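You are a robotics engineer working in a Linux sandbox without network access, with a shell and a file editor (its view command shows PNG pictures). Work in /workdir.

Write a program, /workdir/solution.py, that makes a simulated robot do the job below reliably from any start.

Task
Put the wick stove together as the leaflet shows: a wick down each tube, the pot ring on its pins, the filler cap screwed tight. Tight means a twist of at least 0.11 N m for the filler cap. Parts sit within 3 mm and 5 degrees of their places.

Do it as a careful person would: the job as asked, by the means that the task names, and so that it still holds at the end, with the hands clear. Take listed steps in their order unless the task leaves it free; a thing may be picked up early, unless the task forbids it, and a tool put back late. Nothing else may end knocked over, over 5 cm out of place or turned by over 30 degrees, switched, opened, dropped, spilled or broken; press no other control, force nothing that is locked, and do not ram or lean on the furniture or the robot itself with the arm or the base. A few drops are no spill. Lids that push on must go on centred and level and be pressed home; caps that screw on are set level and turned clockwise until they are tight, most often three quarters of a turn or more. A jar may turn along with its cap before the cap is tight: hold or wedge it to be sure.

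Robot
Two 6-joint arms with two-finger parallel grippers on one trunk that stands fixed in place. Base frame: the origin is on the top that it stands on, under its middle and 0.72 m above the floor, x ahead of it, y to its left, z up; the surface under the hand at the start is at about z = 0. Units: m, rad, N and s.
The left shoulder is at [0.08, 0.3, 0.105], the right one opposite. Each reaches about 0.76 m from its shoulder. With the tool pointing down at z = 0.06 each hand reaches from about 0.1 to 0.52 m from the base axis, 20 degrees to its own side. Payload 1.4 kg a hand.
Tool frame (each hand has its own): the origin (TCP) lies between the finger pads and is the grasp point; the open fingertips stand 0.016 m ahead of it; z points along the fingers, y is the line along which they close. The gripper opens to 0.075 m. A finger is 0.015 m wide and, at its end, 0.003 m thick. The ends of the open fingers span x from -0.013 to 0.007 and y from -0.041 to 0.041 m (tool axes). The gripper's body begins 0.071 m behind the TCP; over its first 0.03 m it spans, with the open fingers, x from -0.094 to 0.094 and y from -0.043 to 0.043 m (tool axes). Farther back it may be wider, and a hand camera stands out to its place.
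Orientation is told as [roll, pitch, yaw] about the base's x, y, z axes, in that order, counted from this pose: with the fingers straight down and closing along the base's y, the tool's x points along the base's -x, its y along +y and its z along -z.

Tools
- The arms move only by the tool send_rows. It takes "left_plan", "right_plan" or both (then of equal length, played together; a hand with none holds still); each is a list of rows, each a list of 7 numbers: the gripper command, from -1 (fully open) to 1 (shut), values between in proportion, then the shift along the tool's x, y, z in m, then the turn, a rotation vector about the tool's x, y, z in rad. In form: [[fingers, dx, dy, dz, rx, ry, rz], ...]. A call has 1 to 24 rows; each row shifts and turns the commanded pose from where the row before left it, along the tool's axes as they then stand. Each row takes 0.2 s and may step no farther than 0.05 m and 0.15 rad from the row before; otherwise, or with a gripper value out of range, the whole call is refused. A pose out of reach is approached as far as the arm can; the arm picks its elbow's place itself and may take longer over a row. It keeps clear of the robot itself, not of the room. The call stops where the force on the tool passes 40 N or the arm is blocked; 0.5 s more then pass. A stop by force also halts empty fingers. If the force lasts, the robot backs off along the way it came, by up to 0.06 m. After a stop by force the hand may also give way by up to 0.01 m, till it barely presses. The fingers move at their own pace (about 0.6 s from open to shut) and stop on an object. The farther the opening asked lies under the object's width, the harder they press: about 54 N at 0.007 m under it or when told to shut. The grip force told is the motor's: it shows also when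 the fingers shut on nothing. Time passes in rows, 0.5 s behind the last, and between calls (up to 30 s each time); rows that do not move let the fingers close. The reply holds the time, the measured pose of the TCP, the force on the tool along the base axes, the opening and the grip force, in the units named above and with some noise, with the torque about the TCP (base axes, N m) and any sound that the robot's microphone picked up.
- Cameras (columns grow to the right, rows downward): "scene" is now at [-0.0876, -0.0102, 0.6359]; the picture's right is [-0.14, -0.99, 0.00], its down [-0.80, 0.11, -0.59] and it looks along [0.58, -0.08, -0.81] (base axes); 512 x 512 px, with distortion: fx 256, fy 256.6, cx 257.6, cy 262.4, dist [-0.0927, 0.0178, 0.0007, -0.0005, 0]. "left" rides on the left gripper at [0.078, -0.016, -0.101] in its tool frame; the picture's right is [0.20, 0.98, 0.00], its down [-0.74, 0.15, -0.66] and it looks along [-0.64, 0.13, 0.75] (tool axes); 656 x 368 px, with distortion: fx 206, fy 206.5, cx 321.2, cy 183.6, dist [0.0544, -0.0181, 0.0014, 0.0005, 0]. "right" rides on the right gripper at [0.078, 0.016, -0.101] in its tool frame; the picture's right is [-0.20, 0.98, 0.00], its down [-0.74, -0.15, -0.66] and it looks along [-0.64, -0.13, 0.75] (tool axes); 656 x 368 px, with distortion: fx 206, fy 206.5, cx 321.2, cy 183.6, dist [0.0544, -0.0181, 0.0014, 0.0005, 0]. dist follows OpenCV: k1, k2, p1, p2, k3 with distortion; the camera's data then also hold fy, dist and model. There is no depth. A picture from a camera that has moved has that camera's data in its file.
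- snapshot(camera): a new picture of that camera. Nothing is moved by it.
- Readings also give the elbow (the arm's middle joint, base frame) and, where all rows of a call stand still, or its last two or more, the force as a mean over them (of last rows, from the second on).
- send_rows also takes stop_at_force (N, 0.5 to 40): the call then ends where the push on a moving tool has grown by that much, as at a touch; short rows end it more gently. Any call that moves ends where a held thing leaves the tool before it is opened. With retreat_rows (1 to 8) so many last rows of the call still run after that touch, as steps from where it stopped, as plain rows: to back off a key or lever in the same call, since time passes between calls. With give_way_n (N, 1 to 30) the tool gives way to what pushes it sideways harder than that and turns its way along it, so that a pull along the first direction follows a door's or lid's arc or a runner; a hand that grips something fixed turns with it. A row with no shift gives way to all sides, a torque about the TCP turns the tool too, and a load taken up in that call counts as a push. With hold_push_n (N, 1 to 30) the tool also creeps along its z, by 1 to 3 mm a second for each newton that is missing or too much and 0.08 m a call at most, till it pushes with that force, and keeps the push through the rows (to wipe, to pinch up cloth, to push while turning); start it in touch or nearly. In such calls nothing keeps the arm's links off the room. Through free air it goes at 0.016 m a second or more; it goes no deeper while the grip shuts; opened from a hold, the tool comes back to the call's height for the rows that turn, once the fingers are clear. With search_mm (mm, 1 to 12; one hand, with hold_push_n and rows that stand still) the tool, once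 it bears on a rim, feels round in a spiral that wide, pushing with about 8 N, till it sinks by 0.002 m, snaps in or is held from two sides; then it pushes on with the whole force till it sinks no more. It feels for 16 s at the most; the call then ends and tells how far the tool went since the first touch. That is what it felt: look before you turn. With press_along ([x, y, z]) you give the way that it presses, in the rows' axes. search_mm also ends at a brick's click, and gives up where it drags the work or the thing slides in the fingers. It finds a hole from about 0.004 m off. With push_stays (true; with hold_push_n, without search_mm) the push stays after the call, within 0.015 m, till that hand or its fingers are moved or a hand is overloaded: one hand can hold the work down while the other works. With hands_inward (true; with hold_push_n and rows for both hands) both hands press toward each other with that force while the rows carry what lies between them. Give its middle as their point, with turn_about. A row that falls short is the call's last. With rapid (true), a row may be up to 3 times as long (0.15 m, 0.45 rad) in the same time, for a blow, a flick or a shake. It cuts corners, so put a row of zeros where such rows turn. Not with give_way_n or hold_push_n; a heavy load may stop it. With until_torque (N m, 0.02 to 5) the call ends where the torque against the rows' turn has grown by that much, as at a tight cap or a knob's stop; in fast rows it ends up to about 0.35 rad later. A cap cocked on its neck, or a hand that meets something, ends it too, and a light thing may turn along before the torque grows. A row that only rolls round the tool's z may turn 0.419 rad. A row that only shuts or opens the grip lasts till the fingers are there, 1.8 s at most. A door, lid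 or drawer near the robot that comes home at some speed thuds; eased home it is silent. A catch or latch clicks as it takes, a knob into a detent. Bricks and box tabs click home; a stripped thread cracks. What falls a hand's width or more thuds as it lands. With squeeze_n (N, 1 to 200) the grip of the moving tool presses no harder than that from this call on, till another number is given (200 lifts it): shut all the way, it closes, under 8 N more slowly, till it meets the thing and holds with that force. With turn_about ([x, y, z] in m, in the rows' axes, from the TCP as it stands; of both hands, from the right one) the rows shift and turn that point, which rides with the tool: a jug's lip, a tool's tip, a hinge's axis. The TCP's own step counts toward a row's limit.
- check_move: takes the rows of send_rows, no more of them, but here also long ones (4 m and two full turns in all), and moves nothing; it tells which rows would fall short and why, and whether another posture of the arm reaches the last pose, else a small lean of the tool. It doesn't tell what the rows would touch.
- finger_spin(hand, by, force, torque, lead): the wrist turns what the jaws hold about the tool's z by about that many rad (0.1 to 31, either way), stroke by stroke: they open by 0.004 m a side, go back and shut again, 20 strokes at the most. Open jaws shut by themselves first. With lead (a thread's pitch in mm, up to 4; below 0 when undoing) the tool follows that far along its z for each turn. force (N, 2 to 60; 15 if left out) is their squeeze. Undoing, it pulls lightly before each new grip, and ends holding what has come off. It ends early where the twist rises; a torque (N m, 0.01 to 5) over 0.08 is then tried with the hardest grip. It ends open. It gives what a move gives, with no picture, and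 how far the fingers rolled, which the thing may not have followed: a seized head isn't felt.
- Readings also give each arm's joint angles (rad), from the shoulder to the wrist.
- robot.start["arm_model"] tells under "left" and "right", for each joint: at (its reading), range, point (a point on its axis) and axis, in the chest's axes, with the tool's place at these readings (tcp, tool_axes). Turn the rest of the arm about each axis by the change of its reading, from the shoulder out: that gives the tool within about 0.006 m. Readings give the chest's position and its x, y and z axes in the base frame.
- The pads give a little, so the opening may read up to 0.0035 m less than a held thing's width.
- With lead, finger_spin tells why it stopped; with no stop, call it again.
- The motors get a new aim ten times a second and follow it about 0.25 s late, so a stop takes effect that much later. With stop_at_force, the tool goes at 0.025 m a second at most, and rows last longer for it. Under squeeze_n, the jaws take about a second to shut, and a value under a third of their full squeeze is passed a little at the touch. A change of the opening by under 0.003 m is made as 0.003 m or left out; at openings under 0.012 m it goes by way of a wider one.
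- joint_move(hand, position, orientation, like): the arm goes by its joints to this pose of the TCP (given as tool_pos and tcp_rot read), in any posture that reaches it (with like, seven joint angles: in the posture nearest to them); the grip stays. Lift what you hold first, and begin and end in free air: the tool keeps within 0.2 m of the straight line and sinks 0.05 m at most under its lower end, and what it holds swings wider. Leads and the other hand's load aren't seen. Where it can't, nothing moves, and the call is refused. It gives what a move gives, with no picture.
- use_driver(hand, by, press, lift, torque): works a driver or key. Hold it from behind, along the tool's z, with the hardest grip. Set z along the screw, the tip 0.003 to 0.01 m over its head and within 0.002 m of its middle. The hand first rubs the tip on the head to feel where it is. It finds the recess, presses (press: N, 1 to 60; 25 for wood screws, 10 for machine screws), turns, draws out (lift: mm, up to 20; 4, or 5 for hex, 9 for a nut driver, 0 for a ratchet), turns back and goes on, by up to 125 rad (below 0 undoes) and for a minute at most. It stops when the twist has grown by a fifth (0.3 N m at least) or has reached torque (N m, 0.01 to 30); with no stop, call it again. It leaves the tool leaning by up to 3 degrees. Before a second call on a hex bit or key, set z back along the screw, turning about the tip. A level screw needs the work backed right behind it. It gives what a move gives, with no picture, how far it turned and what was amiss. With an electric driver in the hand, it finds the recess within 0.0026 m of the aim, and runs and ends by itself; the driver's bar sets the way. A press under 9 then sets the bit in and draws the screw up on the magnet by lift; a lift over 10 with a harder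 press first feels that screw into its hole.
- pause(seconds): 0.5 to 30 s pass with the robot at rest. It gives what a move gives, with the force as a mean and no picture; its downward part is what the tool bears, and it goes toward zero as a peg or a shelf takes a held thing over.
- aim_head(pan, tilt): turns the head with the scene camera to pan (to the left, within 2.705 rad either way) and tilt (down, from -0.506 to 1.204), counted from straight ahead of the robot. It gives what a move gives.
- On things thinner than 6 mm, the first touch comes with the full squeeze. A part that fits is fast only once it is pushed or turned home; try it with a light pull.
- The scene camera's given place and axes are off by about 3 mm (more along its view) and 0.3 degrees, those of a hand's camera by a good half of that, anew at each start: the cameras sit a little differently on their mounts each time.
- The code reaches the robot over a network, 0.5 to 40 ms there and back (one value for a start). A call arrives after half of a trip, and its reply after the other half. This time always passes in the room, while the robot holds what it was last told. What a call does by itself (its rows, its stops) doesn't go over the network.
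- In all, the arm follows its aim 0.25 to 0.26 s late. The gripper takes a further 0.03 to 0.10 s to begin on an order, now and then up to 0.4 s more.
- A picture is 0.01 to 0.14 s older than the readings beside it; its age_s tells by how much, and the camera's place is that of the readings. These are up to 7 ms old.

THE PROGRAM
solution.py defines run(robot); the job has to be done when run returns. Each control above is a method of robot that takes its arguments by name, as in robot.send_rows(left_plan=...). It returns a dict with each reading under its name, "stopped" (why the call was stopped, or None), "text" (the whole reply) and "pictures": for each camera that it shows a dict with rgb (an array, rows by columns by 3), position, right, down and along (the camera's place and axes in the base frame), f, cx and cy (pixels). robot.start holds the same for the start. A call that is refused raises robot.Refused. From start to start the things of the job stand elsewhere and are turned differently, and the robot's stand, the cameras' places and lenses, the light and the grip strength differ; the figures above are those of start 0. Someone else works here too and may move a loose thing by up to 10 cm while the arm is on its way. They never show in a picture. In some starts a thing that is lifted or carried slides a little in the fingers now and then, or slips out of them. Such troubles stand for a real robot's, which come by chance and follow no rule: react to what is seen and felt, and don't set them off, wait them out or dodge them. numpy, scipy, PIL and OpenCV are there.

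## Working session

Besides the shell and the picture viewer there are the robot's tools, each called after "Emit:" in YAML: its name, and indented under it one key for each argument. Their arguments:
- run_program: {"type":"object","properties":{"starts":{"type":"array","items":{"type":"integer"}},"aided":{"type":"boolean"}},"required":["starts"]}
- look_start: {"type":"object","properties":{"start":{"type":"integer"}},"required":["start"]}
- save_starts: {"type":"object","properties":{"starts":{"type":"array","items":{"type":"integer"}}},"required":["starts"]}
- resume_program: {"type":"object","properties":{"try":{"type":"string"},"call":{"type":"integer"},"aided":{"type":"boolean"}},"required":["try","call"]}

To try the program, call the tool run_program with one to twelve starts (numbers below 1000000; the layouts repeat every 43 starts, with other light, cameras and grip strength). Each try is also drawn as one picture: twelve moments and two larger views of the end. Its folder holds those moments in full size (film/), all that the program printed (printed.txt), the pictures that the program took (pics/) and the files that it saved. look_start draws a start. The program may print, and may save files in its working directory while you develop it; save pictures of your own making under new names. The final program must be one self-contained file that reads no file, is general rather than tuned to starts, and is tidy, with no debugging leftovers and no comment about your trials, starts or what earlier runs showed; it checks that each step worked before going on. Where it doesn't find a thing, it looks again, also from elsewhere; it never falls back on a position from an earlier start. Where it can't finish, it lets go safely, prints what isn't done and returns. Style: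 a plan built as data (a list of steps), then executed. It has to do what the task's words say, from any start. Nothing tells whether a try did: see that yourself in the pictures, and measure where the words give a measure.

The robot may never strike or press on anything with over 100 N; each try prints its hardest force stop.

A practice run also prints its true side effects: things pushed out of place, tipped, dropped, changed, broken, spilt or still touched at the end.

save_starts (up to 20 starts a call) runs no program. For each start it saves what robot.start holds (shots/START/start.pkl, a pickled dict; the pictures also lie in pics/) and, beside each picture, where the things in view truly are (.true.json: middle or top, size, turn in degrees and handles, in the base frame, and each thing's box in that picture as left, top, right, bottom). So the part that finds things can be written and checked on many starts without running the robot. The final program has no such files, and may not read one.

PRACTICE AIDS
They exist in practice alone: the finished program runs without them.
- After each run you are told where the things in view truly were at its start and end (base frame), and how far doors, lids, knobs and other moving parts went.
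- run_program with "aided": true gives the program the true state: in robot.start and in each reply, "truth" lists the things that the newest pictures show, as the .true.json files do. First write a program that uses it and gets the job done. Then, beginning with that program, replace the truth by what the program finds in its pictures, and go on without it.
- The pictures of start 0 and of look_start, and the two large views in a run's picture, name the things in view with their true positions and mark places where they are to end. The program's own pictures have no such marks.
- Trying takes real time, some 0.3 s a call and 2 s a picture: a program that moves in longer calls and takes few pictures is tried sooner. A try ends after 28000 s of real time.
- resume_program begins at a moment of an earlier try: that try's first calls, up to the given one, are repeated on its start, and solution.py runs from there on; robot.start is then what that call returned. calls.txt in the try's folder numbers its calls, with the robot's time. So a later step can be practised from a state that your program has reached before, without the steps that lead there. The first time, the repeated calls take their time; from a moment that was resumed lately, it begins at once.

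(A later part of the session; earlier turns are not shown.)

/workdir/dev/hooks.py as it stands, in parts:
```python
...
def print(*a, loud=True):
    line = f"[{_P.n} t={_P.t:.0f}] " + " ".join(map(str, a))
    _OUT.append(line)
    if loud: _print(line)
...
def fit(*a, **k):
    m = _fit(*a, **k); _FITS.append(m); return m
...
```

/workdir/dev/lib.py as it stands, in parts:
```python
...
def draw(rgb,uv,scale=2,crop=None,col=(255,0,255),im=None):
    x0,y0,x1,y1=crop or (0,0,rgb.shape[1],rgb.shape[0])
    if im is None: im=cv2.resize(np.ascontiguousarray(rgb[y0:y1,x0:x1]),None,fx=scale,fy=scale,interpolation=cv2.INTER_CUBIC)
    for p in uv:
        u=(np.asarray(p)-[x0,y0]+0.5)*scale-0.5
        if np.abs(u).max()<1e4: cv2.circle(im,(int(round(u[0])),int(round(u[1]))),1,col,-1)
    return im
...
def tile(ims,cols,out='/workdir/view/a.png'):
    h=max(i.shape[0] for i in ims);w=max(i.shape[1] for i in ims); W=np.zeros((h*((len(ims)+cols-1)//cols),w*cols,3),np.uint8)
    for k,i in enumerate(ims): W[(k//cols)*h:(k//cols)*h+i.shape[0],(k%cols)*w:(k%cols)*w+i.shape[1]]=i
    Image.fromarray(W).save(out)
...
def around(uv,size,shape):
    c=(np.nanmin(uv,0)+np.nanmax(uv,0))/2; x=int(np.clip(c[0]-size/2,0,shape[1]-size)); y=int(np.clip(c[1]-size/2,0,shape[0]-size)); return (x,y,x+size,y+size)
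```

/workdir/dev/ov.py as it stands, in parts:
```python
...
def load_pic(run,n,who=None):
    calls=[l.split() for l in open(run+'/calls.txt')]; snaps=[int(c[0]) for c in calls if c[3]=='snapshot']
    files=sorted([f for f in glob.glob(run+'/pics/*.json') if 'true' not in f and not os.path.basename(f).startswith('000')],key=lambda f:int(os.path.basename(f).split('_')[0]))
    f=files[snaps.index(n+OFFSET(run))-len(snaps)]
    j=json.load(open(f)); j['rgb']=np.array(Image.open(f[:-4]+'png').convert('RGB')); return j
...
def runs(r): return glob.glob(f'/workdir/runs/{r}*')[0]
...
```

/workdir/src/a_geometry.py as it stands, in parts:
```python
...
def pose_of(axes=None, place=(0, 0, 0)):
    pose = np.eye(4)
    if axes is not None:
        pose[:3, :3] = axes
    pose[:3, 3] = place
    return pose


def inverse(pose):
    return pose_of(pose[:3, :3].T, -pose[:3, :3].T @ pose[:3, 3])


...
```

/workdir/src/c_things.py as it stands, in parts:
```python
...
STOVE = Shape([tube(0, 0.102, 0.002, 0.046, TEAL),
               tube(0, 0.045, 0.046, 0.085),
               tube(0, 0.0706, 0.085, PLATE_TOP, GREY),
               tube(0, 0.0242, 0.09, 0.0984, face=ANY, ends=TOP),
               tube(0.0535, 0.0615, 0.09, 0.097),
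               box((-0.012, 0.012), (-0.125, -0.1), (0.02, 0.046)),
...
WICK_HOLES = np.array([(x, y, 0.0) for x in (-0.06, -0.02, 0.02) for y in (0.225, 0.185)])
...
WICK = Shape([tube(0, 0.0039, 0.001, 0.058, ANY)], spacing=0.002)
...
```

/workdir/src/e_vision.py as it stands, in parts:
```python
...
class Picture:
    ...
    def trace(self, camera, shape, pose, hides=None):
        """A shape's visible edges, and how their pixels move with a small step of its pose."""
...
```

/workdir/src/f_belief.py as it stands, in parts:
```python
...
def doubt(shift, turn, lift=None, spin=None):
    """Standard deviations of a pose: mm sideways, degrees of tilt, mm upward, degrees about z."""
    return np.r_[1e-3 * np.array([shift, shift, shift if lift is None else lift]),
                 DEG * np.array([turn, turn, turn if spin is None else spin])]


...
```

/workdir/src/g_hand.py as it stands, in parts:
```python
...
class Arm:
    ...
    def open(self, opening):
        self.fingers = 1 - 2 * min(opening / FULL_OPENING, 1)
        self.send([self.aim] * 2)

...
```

```bash
cd /workdir && cat > dev/tr.sh <<'E'
#!/bin/bash
# tr.sh RUN FROM TO [pattern to drop]
awk -v a=$2 -v b=$3 '{n=substr($1,2)+0; if(n>=a && n<=b) print}' /workdir/runs/$1*/trace.txt | grep -vE "${4:-board|see .* stove|^\S+ \S+ <}" | sed -E 's/ +/ /g; s/send_rows //; s/ T=\[[^]]*\]//' | cut -c1-${W:-190}
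E
chmod +x dev/tr.sh; dev/tr.sh 012 24 130 | head -135
```

```text
[25 t=51] > seat_part wick wick
[25 t=51] > post_watch left wick wick 
[26 t=58] right rows=21 p=[ 0.5084 -0.0567 0.2383] F=[-0.5, -0.7, -0.2] w=0.075 g=0.0 
[26 t=58] > take left wick 
[27 t=59] left rows=2 p=[0.3936 0.2937 0.1713] F=[-0.4, -0.1, -0.3] w=0.0198 g=0.1 
[28 t=61] left rows=8 p=[0.2949 0.1957 0.1172] F=[2.4, -0.2, 1.4] w=0.0198 g=0.0 
[29 t=61] see left wick: True 0.93/31 0.93/32 moved 1.5mm 0.5deg | err [0.1 2.8 0.1] tilt 0/0 z [0.015, 0.073]
[30 t=63] left rows=4 p=[0.2982 0.193 0.1002] F=[1.0, -0.7, 1.3] w=0.0198 g=0.1 
[31 t=63] see left wick: True 0.92/33 0.94/34 moved 0.5mm 0.3deg | err [-0.1 3.6 0. ] tilt 1/0 z [0.015, 0.073]
[32 t=65] left rows=5 p=[0.3004 0.1933 0.0696] F=[-0.8, 0.0, 0.1] w=0.0198 g=0.1 
[33 t=66] left rows=3 p=[0.2987 0.1945 0.0677] F=[0.8, -0.9, 0.6] w=0.0198 g=0.1 
[34 t=68] left rows=4 p=[0.2985 0.1953 0.0681] F=[-0.2, 0.2, -0.3] w=0.007 g=45.9 {'squeeze_n': 20} 
[35 t=70] left rows=7 p=[0.2975 0.1963 0.1133] F=[0.3, -0.9, -0.8] w=0.0068 g=45.6 
[36 t=70] see left wick: True 0.92/42 0.94/43 moved 2.4mm 0.7deg | err [-0.6 4. 0.6] tilt 0/0 z [0.06, 0.118]
[36 t=70] > set_down left wick wick 
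[37 t=74] left rows=13 p=[ 0.3497 -0.0054 0.1903] F=[-2.1, 2.3, -2.5] w=0.0068 g=46.1 
[38 t=74] see left wick: True 0.78/43 0.79/43 moved 0.6mm 0.2deg | err [0.8 0.6 0.4] tilt 1/0 z [0.135, 0.193]
[39 t=74] see right wick: True 0.64/18 0.73/17 moved 1.3mm 0.3deg | err [-0. 0.3 0.7] tilt 1/0 z [0.135, 0.193]
[40 t=76] left rows=5 p=[ 0.3488 -0.0026 0.1695] F=[0.5, -2.0, 1.0] w=0.0068 g=46.0 
[41 t=76] see left wick: True 0.66/43 0.68/49 moved 0.2mm 0.3deg | err [-0.4 0.8 0.6] tilt 1/1 z [0.114, 0.172]
[42 t=76] see right wick: True 0.80/23 0.80/20 moved 0.1mm 0.0deg | err [-0.3 0.8 0.6] tilt 1/1 z [0.114, 0.172]
[43 t=77] left rows=3 p=[ 0.3484 -0.0018 0.1636] F=[2.6, -3.2, 1.4] w=0.0068 g=45.8 
[44 t=77] see left wick: True 0.66/43 0.62/45 moved 0.2mm 0.1deg | err [-0.2 0.7 0.2] tilt 1/1 z [0.107, 0.166]
[45 t=77] see right wick: True 0.92/23 0.92/23 moved 0.3mm 0.1deg | err [-0.3 0.5 0.2] tilt 0/1 z [0.107, 0.166]
[45 t=77] off_seat wick: side 1.2 up 56.7 tilt 0.4
[46 t=79] left rows=3 p=[ 0.3499 -0.0003 0.1636] F=[0.3, -1.1, -0.1] w=0.0068 g=45.7 
[47 t=80] left rows=3 p=[ 0.35 -0.0009 0.1646] F=[-0.2, 1.5, -0.4] w=0.0068 g=45.7 
[48 t=81] left rows=3 p=[ 0.3494 -0.0017 0.1647] F=[0.0, 0.4, -0.3] w=0.0068 g=45.8 
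[49 t=81] see left wick: True 0.70/43 0.69/47 moved 0.1mm 0.1deg | err [-0.1 0.3 0.6] tilt 0/0 z [0.109, 0.167]
[50 t=81] see right wick: True 0.81/23 0.81/26 moved 0.3mm 0.1deg | err [-0.3 0. 0.5] tilt 0/0 z [0.109, 0.167]
[50 t=81] off_seat wick: side 1.1 up 58.0 tilt 0.2
[51 t=83] left rows=3 p=[ 0.3495 -0.0015 0.1648] F=[0.5, -1.9, -0.2] w=0.0068 g=45.8 
[52 t=84] left rows=3 p=[ 0.3496 -0.0014 0.1649] F=[-0.1, -0.7, 0.1] w=0.0068 g=45.8 
[53 t=84] see left wick: True 0.71/43 0.67/43 moved 0.1mm 0.1deg | err [-0.1 0.2 0.7] tilt 0/0 z [0.109, 0.167]
[54 t=84] see right wick: True 0.72/23 0.76/26 moved 0.2mm 0.3deg | err [-0.2 0.1 0.6] tilt 1/0 z [0.109, 0.167]
[54 t=84] off_seat wick: side 1.1 up 58.1 tilt 0.5
[55 t=86] left rows=3 p=[ 0.3496 -0.0014 0.1649] F=[0.3, -1.1, 0.4] w=0.0068 g=46.1 
[56 t=87] left rows=3 p=[ 0.3498 -0.0005 0.1658] F=[0.7, -1.9, 0.7] w=0.0068 g=46.3 
[57 t=88] left rows=3 p=[0.3483 0.0007 0.1645] F=[-0.4, -1.0, 0.1] w=0.0068 g=46.0 
[58 t=89] left rows=3 p=[0.3484 0.0006 0.1645] F=[0.7, 1.2, -0.4] w=0.0068 g=46.2 
[59 t=89] see left wick: True 0.69/43 0.68/48 moved 0.1mm 0.1deg | err [0.5 0.2 0.3] tilt 1/1 z [0.109, 0.167]
[60 t=89] see right wick: True 0.71/23 0.71/23 moved 0.2mm 0.1deg | err [0.6 0.2 0.2] tilt 1/1 z [0.109, 0.167]
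[60 t=89] off_seat wick: side 1.4 up 57.7 tilt 0.7
[61 t=91] left rows=3 p=[ 0.3491 -0.0009 0.1668] F=[-1.2, 0.5, -0.5] w=0.0068 g=45.9 
[62 t=92] left rows=3 p=[ 0.349 -0.0011 0.1666] F=[1.1, 0.1, -0.1] w=0.0068 g=45.7 
[63 t=93] left rows=3 p=[ 0.3491 -0.0008 0.1643] F=[-0.2, -0.8, 0.4] w=0.0068 g=45.7 
[64 t=93] see left wick: True 0.71/43 0.66/48 moved 0.1mm 0.1deg | err [ 0.6 -0.1 0.2] tilt 1/0 z [0.109, 0.167]
[65 t=93] see right wick: True 0.71/23 0.76/23 moved 0.1mm 0.1deg | err [ 0.5 -0.2 0.1] tilt 1/0 z [0.109, 0.167]
[65 t=93] off_seat wick: side 0.5 up 57.6 tilt 0.9
[66 t=95] left rows=5 p=[ 0.3497 -0.0001 0.1542] F=[-0.4, -1.0, 0.4] w=0.0068 g=46.0 
[67 t=95] see left wick: True 0.69/32 0.73/35 moved 0.0mm 0.0deg | err [0.7 0.1 0. ] tilt 0/0 z [0.099, 0.157]
[68 t=95] see right wick: True 0.79/16 0.78/16 moved 0.3mm 0.1deg | err [0.6 0.1 0. ] tilt 0/0 z [0.099, 0.157]
[68 t=95] off_seat wick: side 0.3 up 47.5 tilt 0.4
[69 t=98] left rows=8 p=[ 0.3499 -0.0001 0.1265] F=[0.0, -0.6, -0.2] w=0.0068 g=45.3 
[69 t=98] off_seat wick: side 0.9 up 19.8 tilt 0.2
[70 t=98] see left wick: True 0.80/4 0.83/5 moved 0.0mm 0.0deg | err [0.8 0.2 0.2] tilt 0/0 z [0.071, 0.129]
[71 t=98] see right wick: None moved 0.0mm 0.0deg
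[71 t=98] off_seat wick: side 0.3 up 19.7 tilt 0.2
[71 t=98] > let_go left 
[72 t=99] left rows=2 p=[ 0.3494 -0.0006 0.1265] F=[-0.1, -0.1, -0.3] w=0.0198 g=0.1 
[73 t=101] left rows=6 p=[0.349 0.0003 0.1699] F=[0.4, 0.1, -0.4] w=0.0198 g=0.0 
[74 t=101] see left wick: True 0.86/20 0.87/22 moved 13.2mm 0.2deg | err [ 0.5 0.1 -0.3] tilt 0/0 z [0.065, 0.123]
[75 t=101] see right wick: True 0.74/12 0.72/14 moved 0.8mm 0.6deg | err [ 0.9 0.1 -1. ] tilt 0/0 z [0.065, 0.123]
[75 t=101] > seat_part wick wick
[75 t=101] > post_watch left wick wick 
[76 t=106] right rows=9 p=[ 0.386 -0.1121 0.205 ] F=[0.6, 0.2, 0.1] w=0.075 g=0.0 
[76 t=106] > take left wick 
[77 t=106] left rows=2 p=[ 0.3497 -0.0001 0.1705] F=[-0.3, 0.8, 0.0] w=0.0198 g=0.1 
[78 t=110] left rows=16 p=[0.2996 0.1559 0.1196] F=[0.8, -0.6, 0.9] w=0.0198 g=0.0 
[79 t=110] see left wick: True 0.92/23 0.93/23 moved 0.6mm 0.7deg | err [ 0.5 0.9 -0.3] tilt 1/0 z [0.015, 0.073]
[80 t=112] left rows=4 p=[0.2986 0.1562 0.0993] F=[1.7, -0.1, 1.5] w=0.0198 g=0.0 
[81 t=112] see left wick: True 0.94/26 0.96/26 moved 0.3mm 0.2deg | err [ 0.2 1.5 -0.4] tilt 1/0 z [0.015, 0.073]
[82 t=114] left rows=5 p=[0.2998 0.1545 0.0746] F=[0.0, 1.1, 1.0] w=0.0198 g=0.0 
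[83 t=115] left rows=3 p=[0.2993 0.1549 0.0712] F=[1.0, -1.0, 2.2] w=0.0198 g=0.0 
[84 t=117] left rows=4 p=[0.2988 0.1548 0.0704] F=[0.4, 0.1, 1.4] w=0.0068 g=45.1 {'squeeze_n': 20} 
[85 t=119] left rows=6 p=[0.2983 0.1556 0.1145] F=[-0.3, -0.3, -1.0] w=0.0068 g=45.8 
[86 t=119] see left wick: True 0.97/32 0.97/32 moved 0.4mm 0.4deg | err [1. 1.4 0.1] tilt 1/0 z [0.059, 0.117]
[86 t=119] > set_down left wick wick 
[87 t=124] left rows=18 p=[0.3123 0.0238 0.1938] F=[1.7, -0.6, 0.9] w=0.0068 g=45.4 
[88 t=124] see left wick: True 0.86/31 0.89/32 moved 0.7mm 0.1deg | err [ 0.7 -0.3 -0.3] tilt 0/1 z [0.137, 0.195]
[89 t=124] see right wick: True 0.86/14 0.87/14 moved 0.4mm 0.1deg | err [ 0.6 0. -0. ] tilt 1/1 z [0.137, 0.195]
[90 t=126] left rows=5 p=[0.3128 0.0215 0.1706] F=[0.9, 0.2, 0.6] w=0.0068 g=45.5 
[91 t=126] see left wick: True 0.88/32 0.88/38 moved 0.2mm 0.0deg | err [ 0.2 -0.1 0.7] tilt 1/2 z [0.113, 0.172]
[92 t=126] see right wick: True 0.76/25 0.78/26 moved 0.2mm 0.0deg | err [ 0.3 -0. 0.7] tilt 1/2 z [0.113, 0.172]
[93 t=128] left rows=3 p=[0.3129 0.021 0.1657] F=[2.4, -2.9, 2.0] w=0.0068 g=45.7 
[94 t=128] see left wick: True 0.91/31 0.90/37 moved 0.1mm 0.2deg | err [-0.3 0.4 0.7] tilt 0/2 z [0.108, 0.166]
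[95 t=128] see right wick: True 0.75/25 0.76/25 moved 0.3mm 0.2deg | err [-0.2 0.6 0.9] tilt 0/2 z [0.108, 0.166]
[95 t=128] off_seat wick: side 0.6 up 57.4 tilt 0.2
[96 t=130] left rows=5 p=[0.312 0.0214 0.1558] F=[0.9, -0.9, 0.3] w=0.0068 g=46.2 
[97 t=130] see left wick: True 0.92/23 0.90/32 moved 0.1mm 0.1deg | err [-0.2 0.1 1. ] tilt 0/2 z [0.098, 0.157]
[98 t=130] see right wick: True 0.66/18 0.67/18 moved 0.1mm 0.0deg | err [-0.1 0.1 1. ] tilt 0/2 z [0.098, 0.157]
[98 t=130] off_seat wick: side 0.6 up 47.5 tilt 0.2
[99 t=132] left rows=8 p=[0.3118 0.021 0.1274] F=[0.4, -0.9, 0.6] w=0.0068 g=45.6 
[99 t=132] off_seat wick: side 0.9 up 19.1 tilt 0.1
[100 t=132] see left wick: True 0.96/3 moved 0.0mm 0.0deg | err [-0.2 -0. 0.7] tilt 0/1 z [0.07, 0.128]
[101 t=132] see right wick: None moved 0.0mm 0.0deg
[101 t=132] off_seat wick: side 0.3 up 19.2 tilt 0.1
[101 t=132] > let_go left 
[102 t=134] left rows=2 p=[0.3123 0.0208 0.1274] F=[0.6, -1.0, -0.1] w=0.0198 g=0.1 
[103 t=136] left rows=6 p=[0.3129 0.0207 0.174 ] F=[-0.3, 0.9, -1.1] w=0.0198 g=0.0 
[104 t=136] see left wick: True 0.88/16 0.92/17 moved 12.4mm 0.1deg | err [ 0.1 -0.2 -1.1] tilt 0/0 z [0.065, 0.123]
[105 t=136] see right wick: True 0.53/11 0.52/16 moved 0.5mm 0.3deg | err [ 0.5 -0.5 -1.5] tilt 0/0 z [0.065, 0.123]
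[105 t=136] > seat_part wick wick
[105 t=136] > post_watch left wick wick 
[106 t=142] right rows=18 p=[ 0.3108 -0.1406 0.1614] F=[-0.5, -0.2, -0.8] w=0.075 g=0.0 
[106 t=142] > take left wick 
[107 t=142] left rows=2 p=[0.313 0.0206 0.1741] F=[-1.5, 1.3, -1.2] w=0.0198 g=0.2 
[108 t=147] left rows=18 p=[0.3361 0.1924 0.1174] F=[0.4, -1.1, 0.3] w=0.0198 g=0.0 
[109 t=147] see left wick: True 0.95/27 0.96/29 moved 0.5mm 0.4deg | err [ 0.5 2.9 -0.1] tilt 0/0 z [0.015, 0.073]
[110 t=148] left rows=4 p=[0.3403 0.1973 0.1019] F=[0.3, -0.9, 0.5] w=0.0198 g=0.1 
[111 t=148] see left wick: True 0.94/29 0.96/30 moved 0.2mm 0.1deg | err [ 0.5 3.4 -0.1] tilt 0/0 z [0.015, 0.073]
[112 t=150] left rows=5 p=[0.3401 0.1952 0.0693] F=[-0.6, -0.3, 0.2] w=0.0198 g=0.0 
[113 t=152] left rows=4 p=[0.3408 0.1949 0.0689] F=[0.6, -0.6, 1.7] w=0.0068 g=44.9 {'squeeze_n': 20} 
[114 t=154] left rows=7 p=[0.3402 0.1959 0.1132] F=[-0.8, 1.2, -0.6] w=0.0068 g=45.3 
[115 t=154] see left wick: True 0.93/37 0.93/38 moved 1.0mm 0.8deg | err [-0.2 4.6 1.1] tilt 1/1 z [0.059, 0.117]
[115 t=154] > set_down left wick wick 
[116 t=158] left rows=15 p=[ 0.2811 -0.0004 0.1896] F=[-0.7, 1.1, -1.2] w=0.0068 g=45.1 
[117 t=158] see left wick: True 0.85/38 0.86/38 moved 0.4mm 0.6deg | err [1. 1.2 0.4] tilt 1/0 z [0.133, 0.191]
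[118 t=158] see right wick: True 0.47/38 0.77/37 moved 9.0mm 0.8deg | err [ 8.2 -3.7 3.3] tilt 0/1 z [0.133, 0.191]
[119 t=160] left rows=5 p=[0.2739 0.0046 0.1669] F=[2.3, -0.3, 0.3] w=0.0068 g=44.6 
[120 t=160] see left wick: True 0.65/31 0.68/23 moved 1.0mm 0.4deg | err [ 8.1 -3.5 1.7] tilt 1/1 z [0.11, 0.169]
[121 t=160] see right wick: True 0.41/31 0.46/31 moved 0.9mm 0.3deg | err [ 7.5 -3.4 1.6] tilt 1/1 z [0.11, 0.169]
[122 t=162] left rows=3 p=[0.2751 0.0034 0.1648] F=[-0.5, -1.0, 0.1] w=0.0068 g=45.2 
[123 t=162] see left wick: True 0.69/31 0.76/22 moved 0.7mm 0.3deg | err [ 7.6 -2.9 2. ] tilt 0/1 z [0.108, 0.166]
[124 t=162] see right wick: True 0.45/30 0.44/30 moved 0.4mm 0.1deg | err [ 7.3 -2.9 2. ] tilt 0/1 z [0.108, 0.166]
[124 t=162] off_seat wick: side 0.6 up 58.5 tilt 0.4
[125 t=164] left rows=5 p=[0.2739 0.0039 0.1611] F=[-0.4, 0.1, 2.4] w=0.0068 g=45.1 
[126 t=164] see left wick: True 0.67/31 0.70/23 moved 0.1mm 0.3deg | err [ 7.8 -3.6 2. ] tilt 1/1 z [0.105, 0.163]
[127 t=164] see right wick: True 0.34/30 0.46/28 moved 2.6mm 0.5deg | err [ 7.4 -3.1 4.5] tilt 1/1 z [0.105, 0.163]
[127 t=164] off_seat wick: side 0.2 up 58.0 tilt 1.2
[128 t=167] left rows=10 p=[0.2729 0.0053 0.1592] F=[-3.9, 6.4, 18.2] w=0.0068 g=44.4 
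[128 t=167] setback: the left arm stopped: fell behind
[128 t=167] left errors [-6.3 -1.3 6.6] [ 0.2 -0.7 0. ] [-0.43 1.14 0.37 -1.02 -0.22 -5.35] cam [ 0.0798 -0.0162 -0.1008]
[128 t=167] right errors [-2.3 -5.7 3.6] [-0.2 -1.3 0. ] [ 0.23 0.67 0.92 -1.03 0.88 7.03] cam [ 0.0751 0.0176 -0.0993]
[128 t=167] stove [0. 0. 0.] [0. 0. 0.]
```

```bash
cd /workdir && cat > dev/t.py <<'E'
from ov import *
run=runs('012'); L=pickle.load(open(run+'/log.pkl','rb')); ims=[]
for n in (29,109):
    l=[l for l in L if l['n']==n and l['name']=='stove'][0]; shot=load_pic(run,n); pic=Picture(shot)
    S=pose_of(None,[0.315,-0.02,0.015]); cam=S@inverse(l['frame'])@l['cam']
    m=fit(pic,cam,STOVE,S,np.diag(doubt(3,1)**2),None); cam=S@inverse(m.pose)@cam
    uv=[pic.trace(cam,STOVE,S).pixels]+[pic.trace(cam,WICK,pose_of(None,p+[0.36,-0.03,0.015])).pixels for p in WICK_HOLES]
    ims.append(draw(shot['rgb'],np.vstack(uv),3.5,(0,0,400,290)))
l=[l for l in L if l['n']==118 and l['name']=='wick'][0]; shot=load_pic(run,118); pic=Picture(shot)
a,b=(pic.trace(l['cam'],WICK,l[k]).pixels for k in ('before','frame')); c=around(b,150,shot['rgb'].shape)
tile(ims[:1]+[np.hstack([draw(shot['rgb'],[],4,c),draw(shot['rgb'],b,4,c,im=draw(shot['rgb'],a,4,c,(0,255,255)))])],1)
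E
python3 dev/t.py
```

```text
(no output)
```

View /workdir/view/a.png

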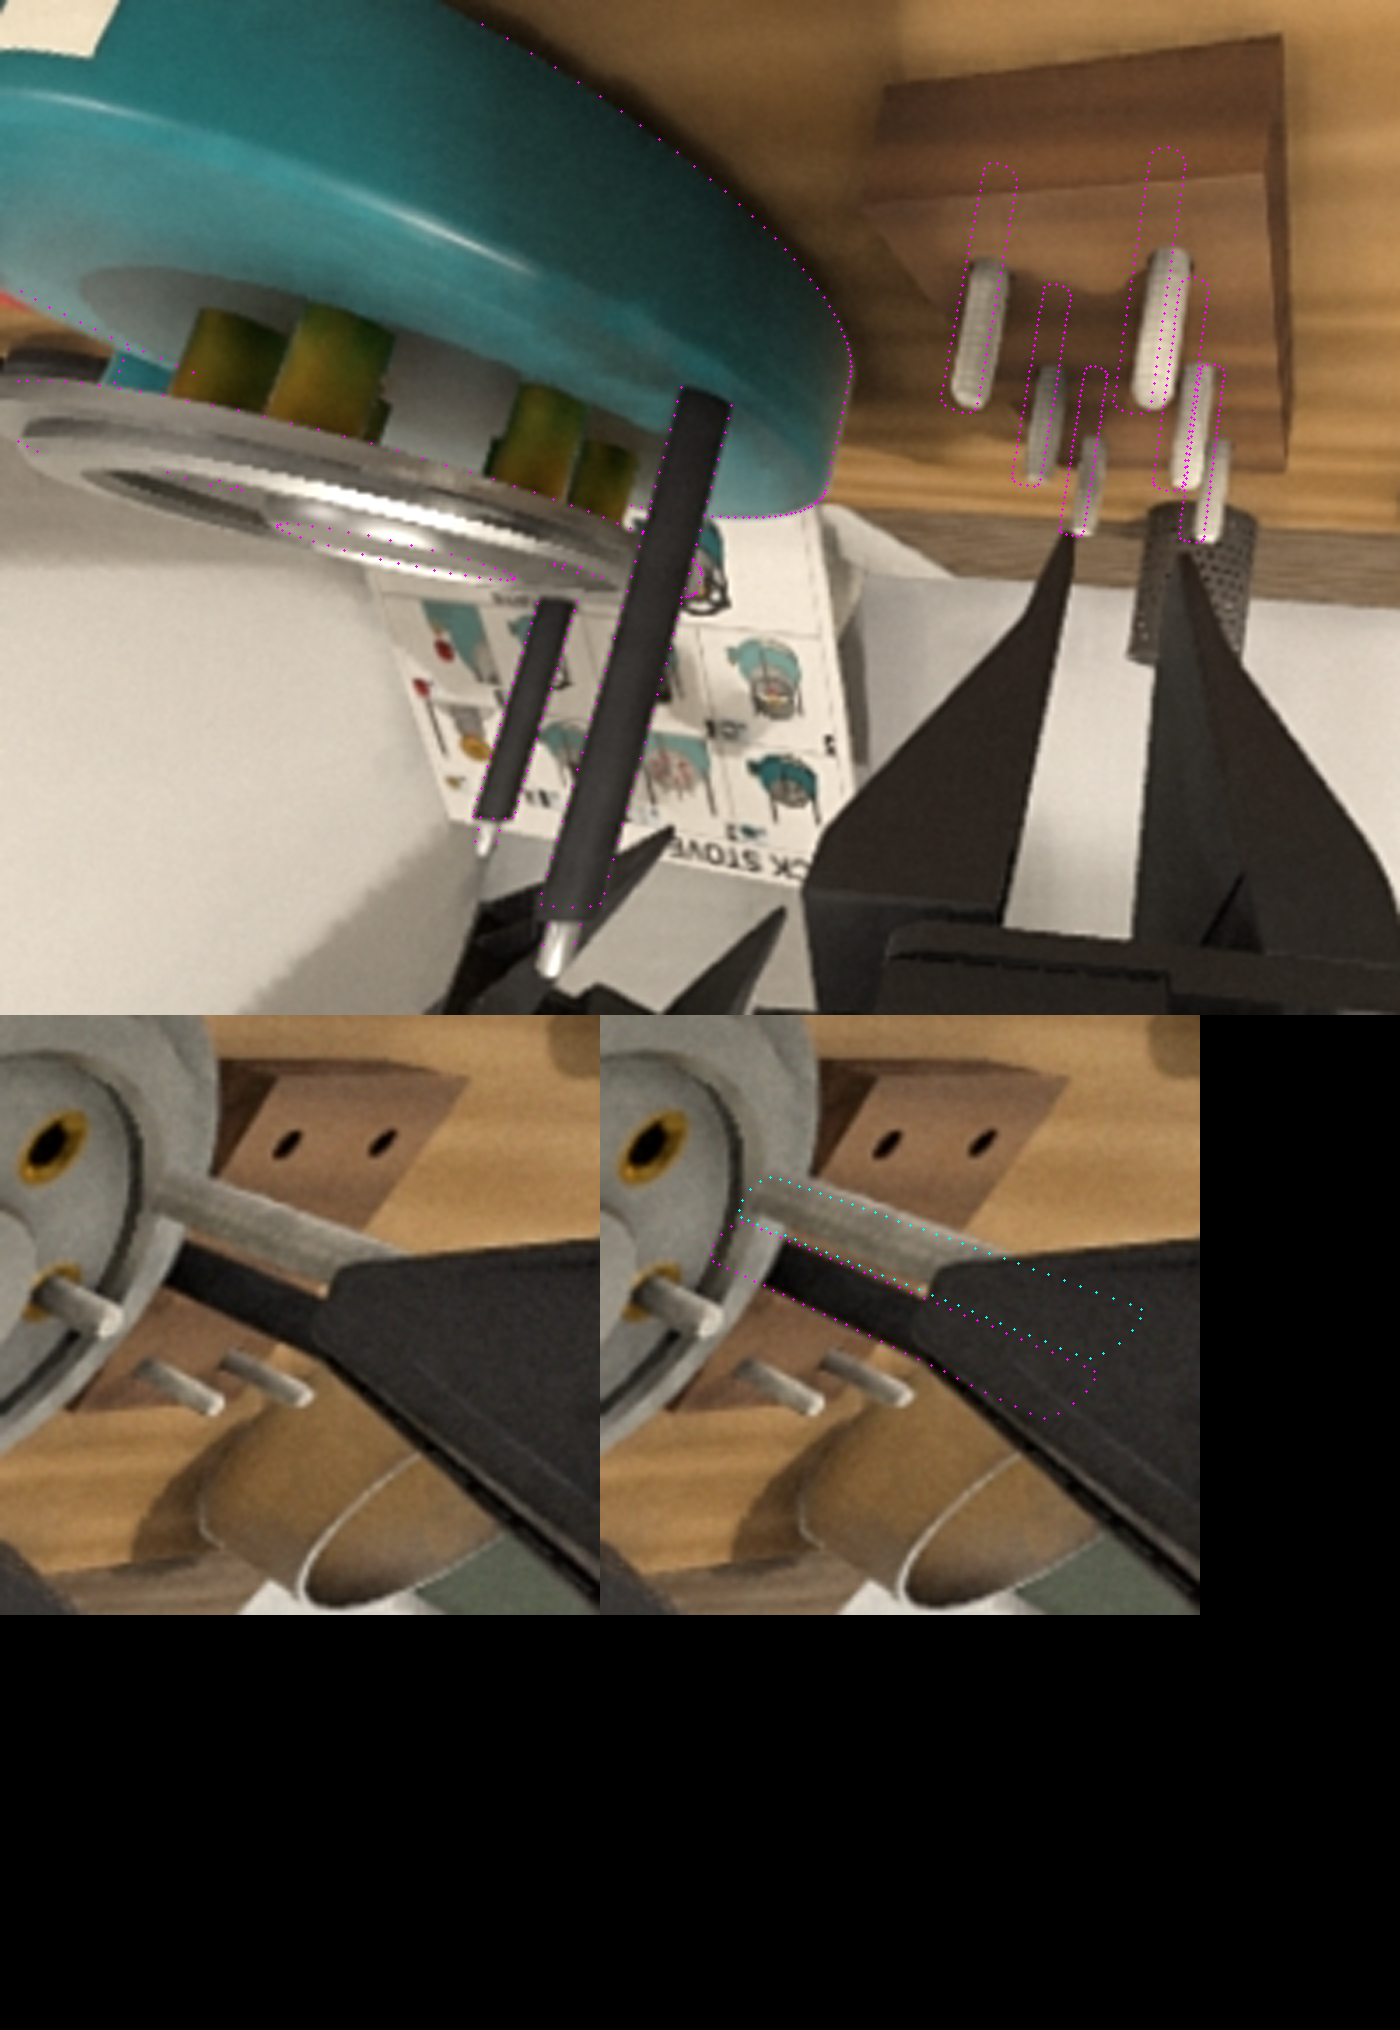

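```bash
cd /workdir && cat dev/dims.py; python3 - <<'E'
import pickle
c=pickle.load(open('/workdir/runs/009_start3/cams.pkl','rb')); print(type(c),len(c)); print(list(c.items())[0] if isinstance(c,dict) else c[0])
E
ls runs/009_start5 runs/009_start7
```

```text
from lib import *
def refine(make,g,views,fixed=(),loose=doubt(0.7,0.3),whole=doubt(2,0.3,0.05,1),its=(3,2.5,2,1.5,1.2,1,0.9,0.8,0.8),ps=0.002):
    """views: (pic,cam,pose,hides)"""
    names=[k for k in g if k not in fixed]; g=dict(g); g0=dict(g); nv=len(views); n=6*nv+6+len(names); x=np.zeros(6*nv+6)
    for width in its:
        S=make(g); S2=[make({**g,k:g[k]+1e-7}) for k in names]; A=np.zeros((n,n)); b=np.zeros(n); tot=0; got=0
        for v,(pic,cam,pose,hides) in enumerate(views):
            P=nudged(pose,x[6*v:6*v+6]+x[-6:]); own=Solids([(P,S.solids)]); H=lambda p:hides(p)|(own.entry(cam[:3,3],p)<1)
            tr=pic.trace(cam,S,P,H)
            if len(tr.looks)<3: continue
            E=S.edges(P,cam[:3,3]); ar=pic.pixels(cam,E.points[:,None]+1e-4*np.eye(4,3,-1)); seen=~np.isnan(ar).any(axis=(1,2)); seen[seen]=~H(E.points[seen])
            off,st=pic.edges_across(tr,np.ceil(2*width)); st=st*np.exp(-0.5*(off/width)**2); r=off[np.arange(len(off)),st.argmax(1)]; w=st.max(1)*tr.weights
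            sl=np.einsum('ni,nij->nj',tr.normals,tr.slopes); J=np.zeros((len(r),n)); J[:,6*v:6*v+6]=sl; J[:,6*nv:6*nv+6]=sl
            for k,s2 in enumerate(S2):
                E2=s2.edges(P,cam[:3,3])
                if len(E2.points)==len(E.points): J[:,6*nv+6+k]=(sl[:,:3]*(E2.points-E.points)[seen]).sum(1)/1e-7
            A+=(J.T*w)@J/0.5; b+=(J.T*w)@r/0.5; tot+=tr.weights.sum(); got+=w.sum()
        pri=1/np.r_[np.tile(loose,nv),whole,[ps]*len(names)]**2; cur=np.r_[x,[g[k]-g0[k] for k in names]]
        d=np.linalg.solve(A+np.diag(pri),b-pri*cur); x+=d[:6*nv+6]
        for k,nm in enumerate(names): g[nm]+=d[6*nv+6+k]
    sd=np.sqrt(np.diag(np.linalg.inv(A+np.diag(pri))))[6*nv+6:]
    print(f'score {got/tot:.2f}',mm(x[-6:]),{k:f'{g[k]*1000:.2f}+-{s*1000:.2f}' for k,s in zip(names,sd)})
    return g,[nudged(v[2],x[6*i:6*i+6]+x[-6:]) for i,v in enumerate(views)]
def overlay(S,view,P,size=150,scale=3):
    pic,cam,_,hides=view; own=Solids([(P,S.solids)]); tr=pic.trace(cam,S,P,lambda p:hides(p)|(own.entry(cam[:3,3],p)<1))
    return draw(pic.raw,tr.pixels,scale,around(tr.pixels,size,pic.raw.shape))
<class 'list'> 114
{'i': 1, 'h': 'left', 'told': array([[ 0.70944926, -0.20782362,  0.67341747,  0.1767    ],
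       [ 0.63250854, -0.23367168, -0.73846496,  0.2259    ],
       [ 0.31082905,  0.94984572, -0.03432798,  0.2807    ],
       [ 0.        ,  0.        ,  0.        ,  1.        ]]), 'cam': array([[ 0.72512712, -0.25946027,  0.63786443,  0.17795852],
       [ 0.57652304, -0.27781742, -0.76840007,  0.23095219],
       [ 0.37657914,  0.92493127, -0.05186812,  0.28484155],
       [ 0.        ,  0.        ,  0.        ,  1.        ]]), 'A': array([[ 3.46778474e+08,  1.24503735e+08,  5.41008822e+07,
         6.53675474e+06, -6.42281878e+07,  1.04188837e+08],
       [ 1.24503735e+08,  1.34529344e+08, -7.21585649e+07,
         3.94830095e+07, -1.02029511e+07,  4.68906512e+07],
       [ 5.41008822e+07, -7.21585649e+07,  1.58190594e+08,
        -5.15610534e+07, -2.99287127e+07,  3.66677721e+06],
       [ 6.53675474e+06,  3.94830095e+07, -5.15610534e+07,
         2.00924790e+07,  5.59327352e+06,  6.61165280e+06],
       [-6.42281878e+07, -1.02029511e+07, -2.99287127e+07,
         5.59327352e+06,  1.55094591e+07, -1.76005502e+07],
       [ 1.04188837e+08,  4.68906512e+07,  3.66677721e+06,
         6.61165280e+06, -1.76005502e+07,  3.33933916e+07]]), 'q': np.float64(0.7562243971402365), 'sc': np.float64(236.698236304894), 'r': {'stopped': None, 'text': 'time: 10.3\nleft_tool_pos: [0.2632, 0.1328, 0.2704]\nleft_tcp_rot: [0.6, -0.662, -1.398]\nleft_force: [0.7, -0.3, 1.2]\nleft_mean force: [0.55, -0.44, 0.98]\nleft_wrist_torque: [-0.01, 0.06, 0.03]\nleft_gripper_width: 0.075\nleft_gripper_force: 0.0\nleft_joint angles: [0.922, -0.506, 0.0, 1.824, 0.995, 1.843, -0.386]\nleft_elbow: [-0.0049, 0.3859, 0.336]\nright_tool_pos: [0.3604, -0.3198, 0.2699]\nright_tcp_rot: [0.0, -0.646, -0.002]\nright_force: [0.7, 0.0, 0.8]\nright_mean force: [0.36, 0.16, 0.49]\nright_wrist_torque: [-0.04, 0.04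, -0.02]\nright_gripper_width: 0.075\nright_gripper_force: 0.1\nright_joint angles: [-0.084, -0.183, 0.0, 1.482, 1.199, 1.522, -0.065]\nright_elbow: [0.0321, -0.298, 0.3648]\nchest position: [-0.0001, -0.0002, 0.105]\nchest axes: [[1.0, 0.0, 0.0], [0.0, 1.0, 0.0], [0.0, 0.0, 1.0]]\nhead pan, tilt: [0.047, 1.033]', 'time': 10.3, 'left_tool_pos': [0.2632, 0.1328, 0.2704], 'left_tcp_rot': [0.6, -0.662, -1.398], 'left_force': [0.7, -0.3, 1.2], 'left_mean force': [0.55, -0.44, 0.98], 'left_wrist_torque': [-0.01, 0.06, 0.03], 'left_gripper_width': 0.075, 'left_gripper_force': 0.0, 'left_joint angles': [0.922, -0.506, 0.0, 1.824, 0.995, 1.843, -0.386], 'left_elbow': [-0.0049, 0.3859, 0.336], 'right_tool_pos': [0.3604, -0.3198, 0.2699], 'right_tcp_rot': [0.0, -0.646, -0.002], 'right_force': [0.7, 0.0, 0.8], 'right_mean force': [0.36, 0.16, 0.49], 'right_wrist_torque': [-0.04, 0.04, -0.02], 'right_gripper_width': 0.075, 'right_gripper_force': 0.1, 'right_joint angles': [-0.084, -0.183, 0.0, 1.482, 1.199, 1.522, -0.065], 'right_elbow': [0.0321, -0.298, 0.3648], 'chest position': [-0.0001, -0.0002, 0.105], 'chest axes': [[1.0, 0.0, 0.0], [0.0, 1.0, 0.0], [0.0, 0.0, 1.0]], 'head pan, tilt': [0.047, 1.033], 'truth': [{'name': 'waxed wick', 'centre': [0.3, 0.195, 0.044], 'size': [0.008, 0.008, 0.058], 'yaw': -90.0, 'tilt': 0, 'foot_top_z': [0.015, 0.073]}, {'name': 'waxed wick', 'centre': [0.34, 0.195, 0.044], 'size': [0.008, 0.008, 0.058], 'yaw': -90.0, 'tilt': 0, 'foot_top_z': [0.015, 0.073]}, {'name': 'waxed wick', 'centre': [0.38, 0.195, 0.044], 'size': [0.008, 0.008, 0.058], 'yaw': -90.0, 'tilt': 0, 'foot_top_z': [0.015, 0.073]}, {'name': 'waxed wick', 'centre': [0.3, 0.155, 0.044], 'size': [0.008, 0.008, 0.058], 'yaw': -90.0, 'tilt': 0, 'foot_top_z': [0.015, 0.073]}, {'name': 'waxed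 wick', 'centre': [0.34, 0.155, 0.044], 'size': [0.008, 0.008, 0.058], 'yaw': -90.0, 'tilt': 0, 'foot_top_z': [0.015, 0.073]}, {'name': 'waxed wick', 'centre': [0.38, 0.155, 0.044], 'size': [0.008, 0.008, 0.058], 'yaw': -90.0, 'tilt': 0, 'foot_top_z': [0.015, 0.073]}, {'name': 'inner sleeve', 'centre': [0.522, 0.166, 0.053], 'size': [0.059, 0.059, 0.075], 'yaw': -168.0, 'tilt': 0, 'foot_top_z': [0.015, 0.09]}, {'name': 'outer sleeve', 'centre': [0.203, 0.351, 0.055], 'size': [0.102, 0.102, 0.08], 'yaw': 36.0, 'tilt': 0, 'foot_top_z': [0.015, 0.095]}, {'name': 'wind shield', 'centre': [0.452, 0.345, 0.043], 'size': [0.134, 0.134, 0.055], 'yaw': -105.0, 'tilt': 0, 'foot_top_z': [0.015, 0.07]}, {'name': 'flame spreader', 'centre': [0.204, -0.363, 0.028], 'size': [0.062, 0.062, 0.025], 'yaw': 59.0, 'tilt': 0, 'foot_top_z': [0.015, 0.04]}, {'name': 'pot ring', 'centre': [0.42, -0.336, 0.039], 'size': [0.182, 0.175, 0.024], 'yaw': -90.0, 'tilt': 0, 'foot_top_z': [0.027, 0.051]}, {'name': 'filler cap', 'centre': [0.295, -0.246, 0.024], 'size': [0.031, 0.03, 0.017], 'yaw': -96.0, 'tilt': 0, 'foot_top_z': [0.015, 0.032]}, {'name': 'stove tank', 'centre': [0.315, -0.041, 0.111], 'size': [0.245, 0.204, 0.192], 'yaw': -90.0, 'tilt': 0, 'foot_top_z': [0.015, 0.207]}, {'name': 'wick board', 'centre': [0.36, -0.03, 0.022], 'size': [0.88, 0.33, 0.043], 'yaw': -90.0, 'tilt': 0, 'foot_top_z': [0.0, 0.043]}, {'name': 'wick stove leaflet', 'centre': [0.628, -0.29, 0.133], 'size': [0.42, 0.193, 0.265], 'yaw': -90.0, 'tilt': 0, 'foot_top_z': [0.0, 0.265]}]}, 'cmd': (array([0.26437672, 0.13248196, 0.27192127]), array([[-0.12950617,  0.74784833,  0.65111522],
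       [ 0.77580805,  0.48536496, -0.40316588],
       [-0.61753544,  0.45292796, -0.64304451]]))}
runs/009_start5:
calls.txt
cams.pkl
film
film.png
log.pkl
pics
printed.txt
solution.py

runs/009_start7:
calls.txt
cams.pkl
film
film.png
log.pkl
pics
printed.txt
solution.py
```

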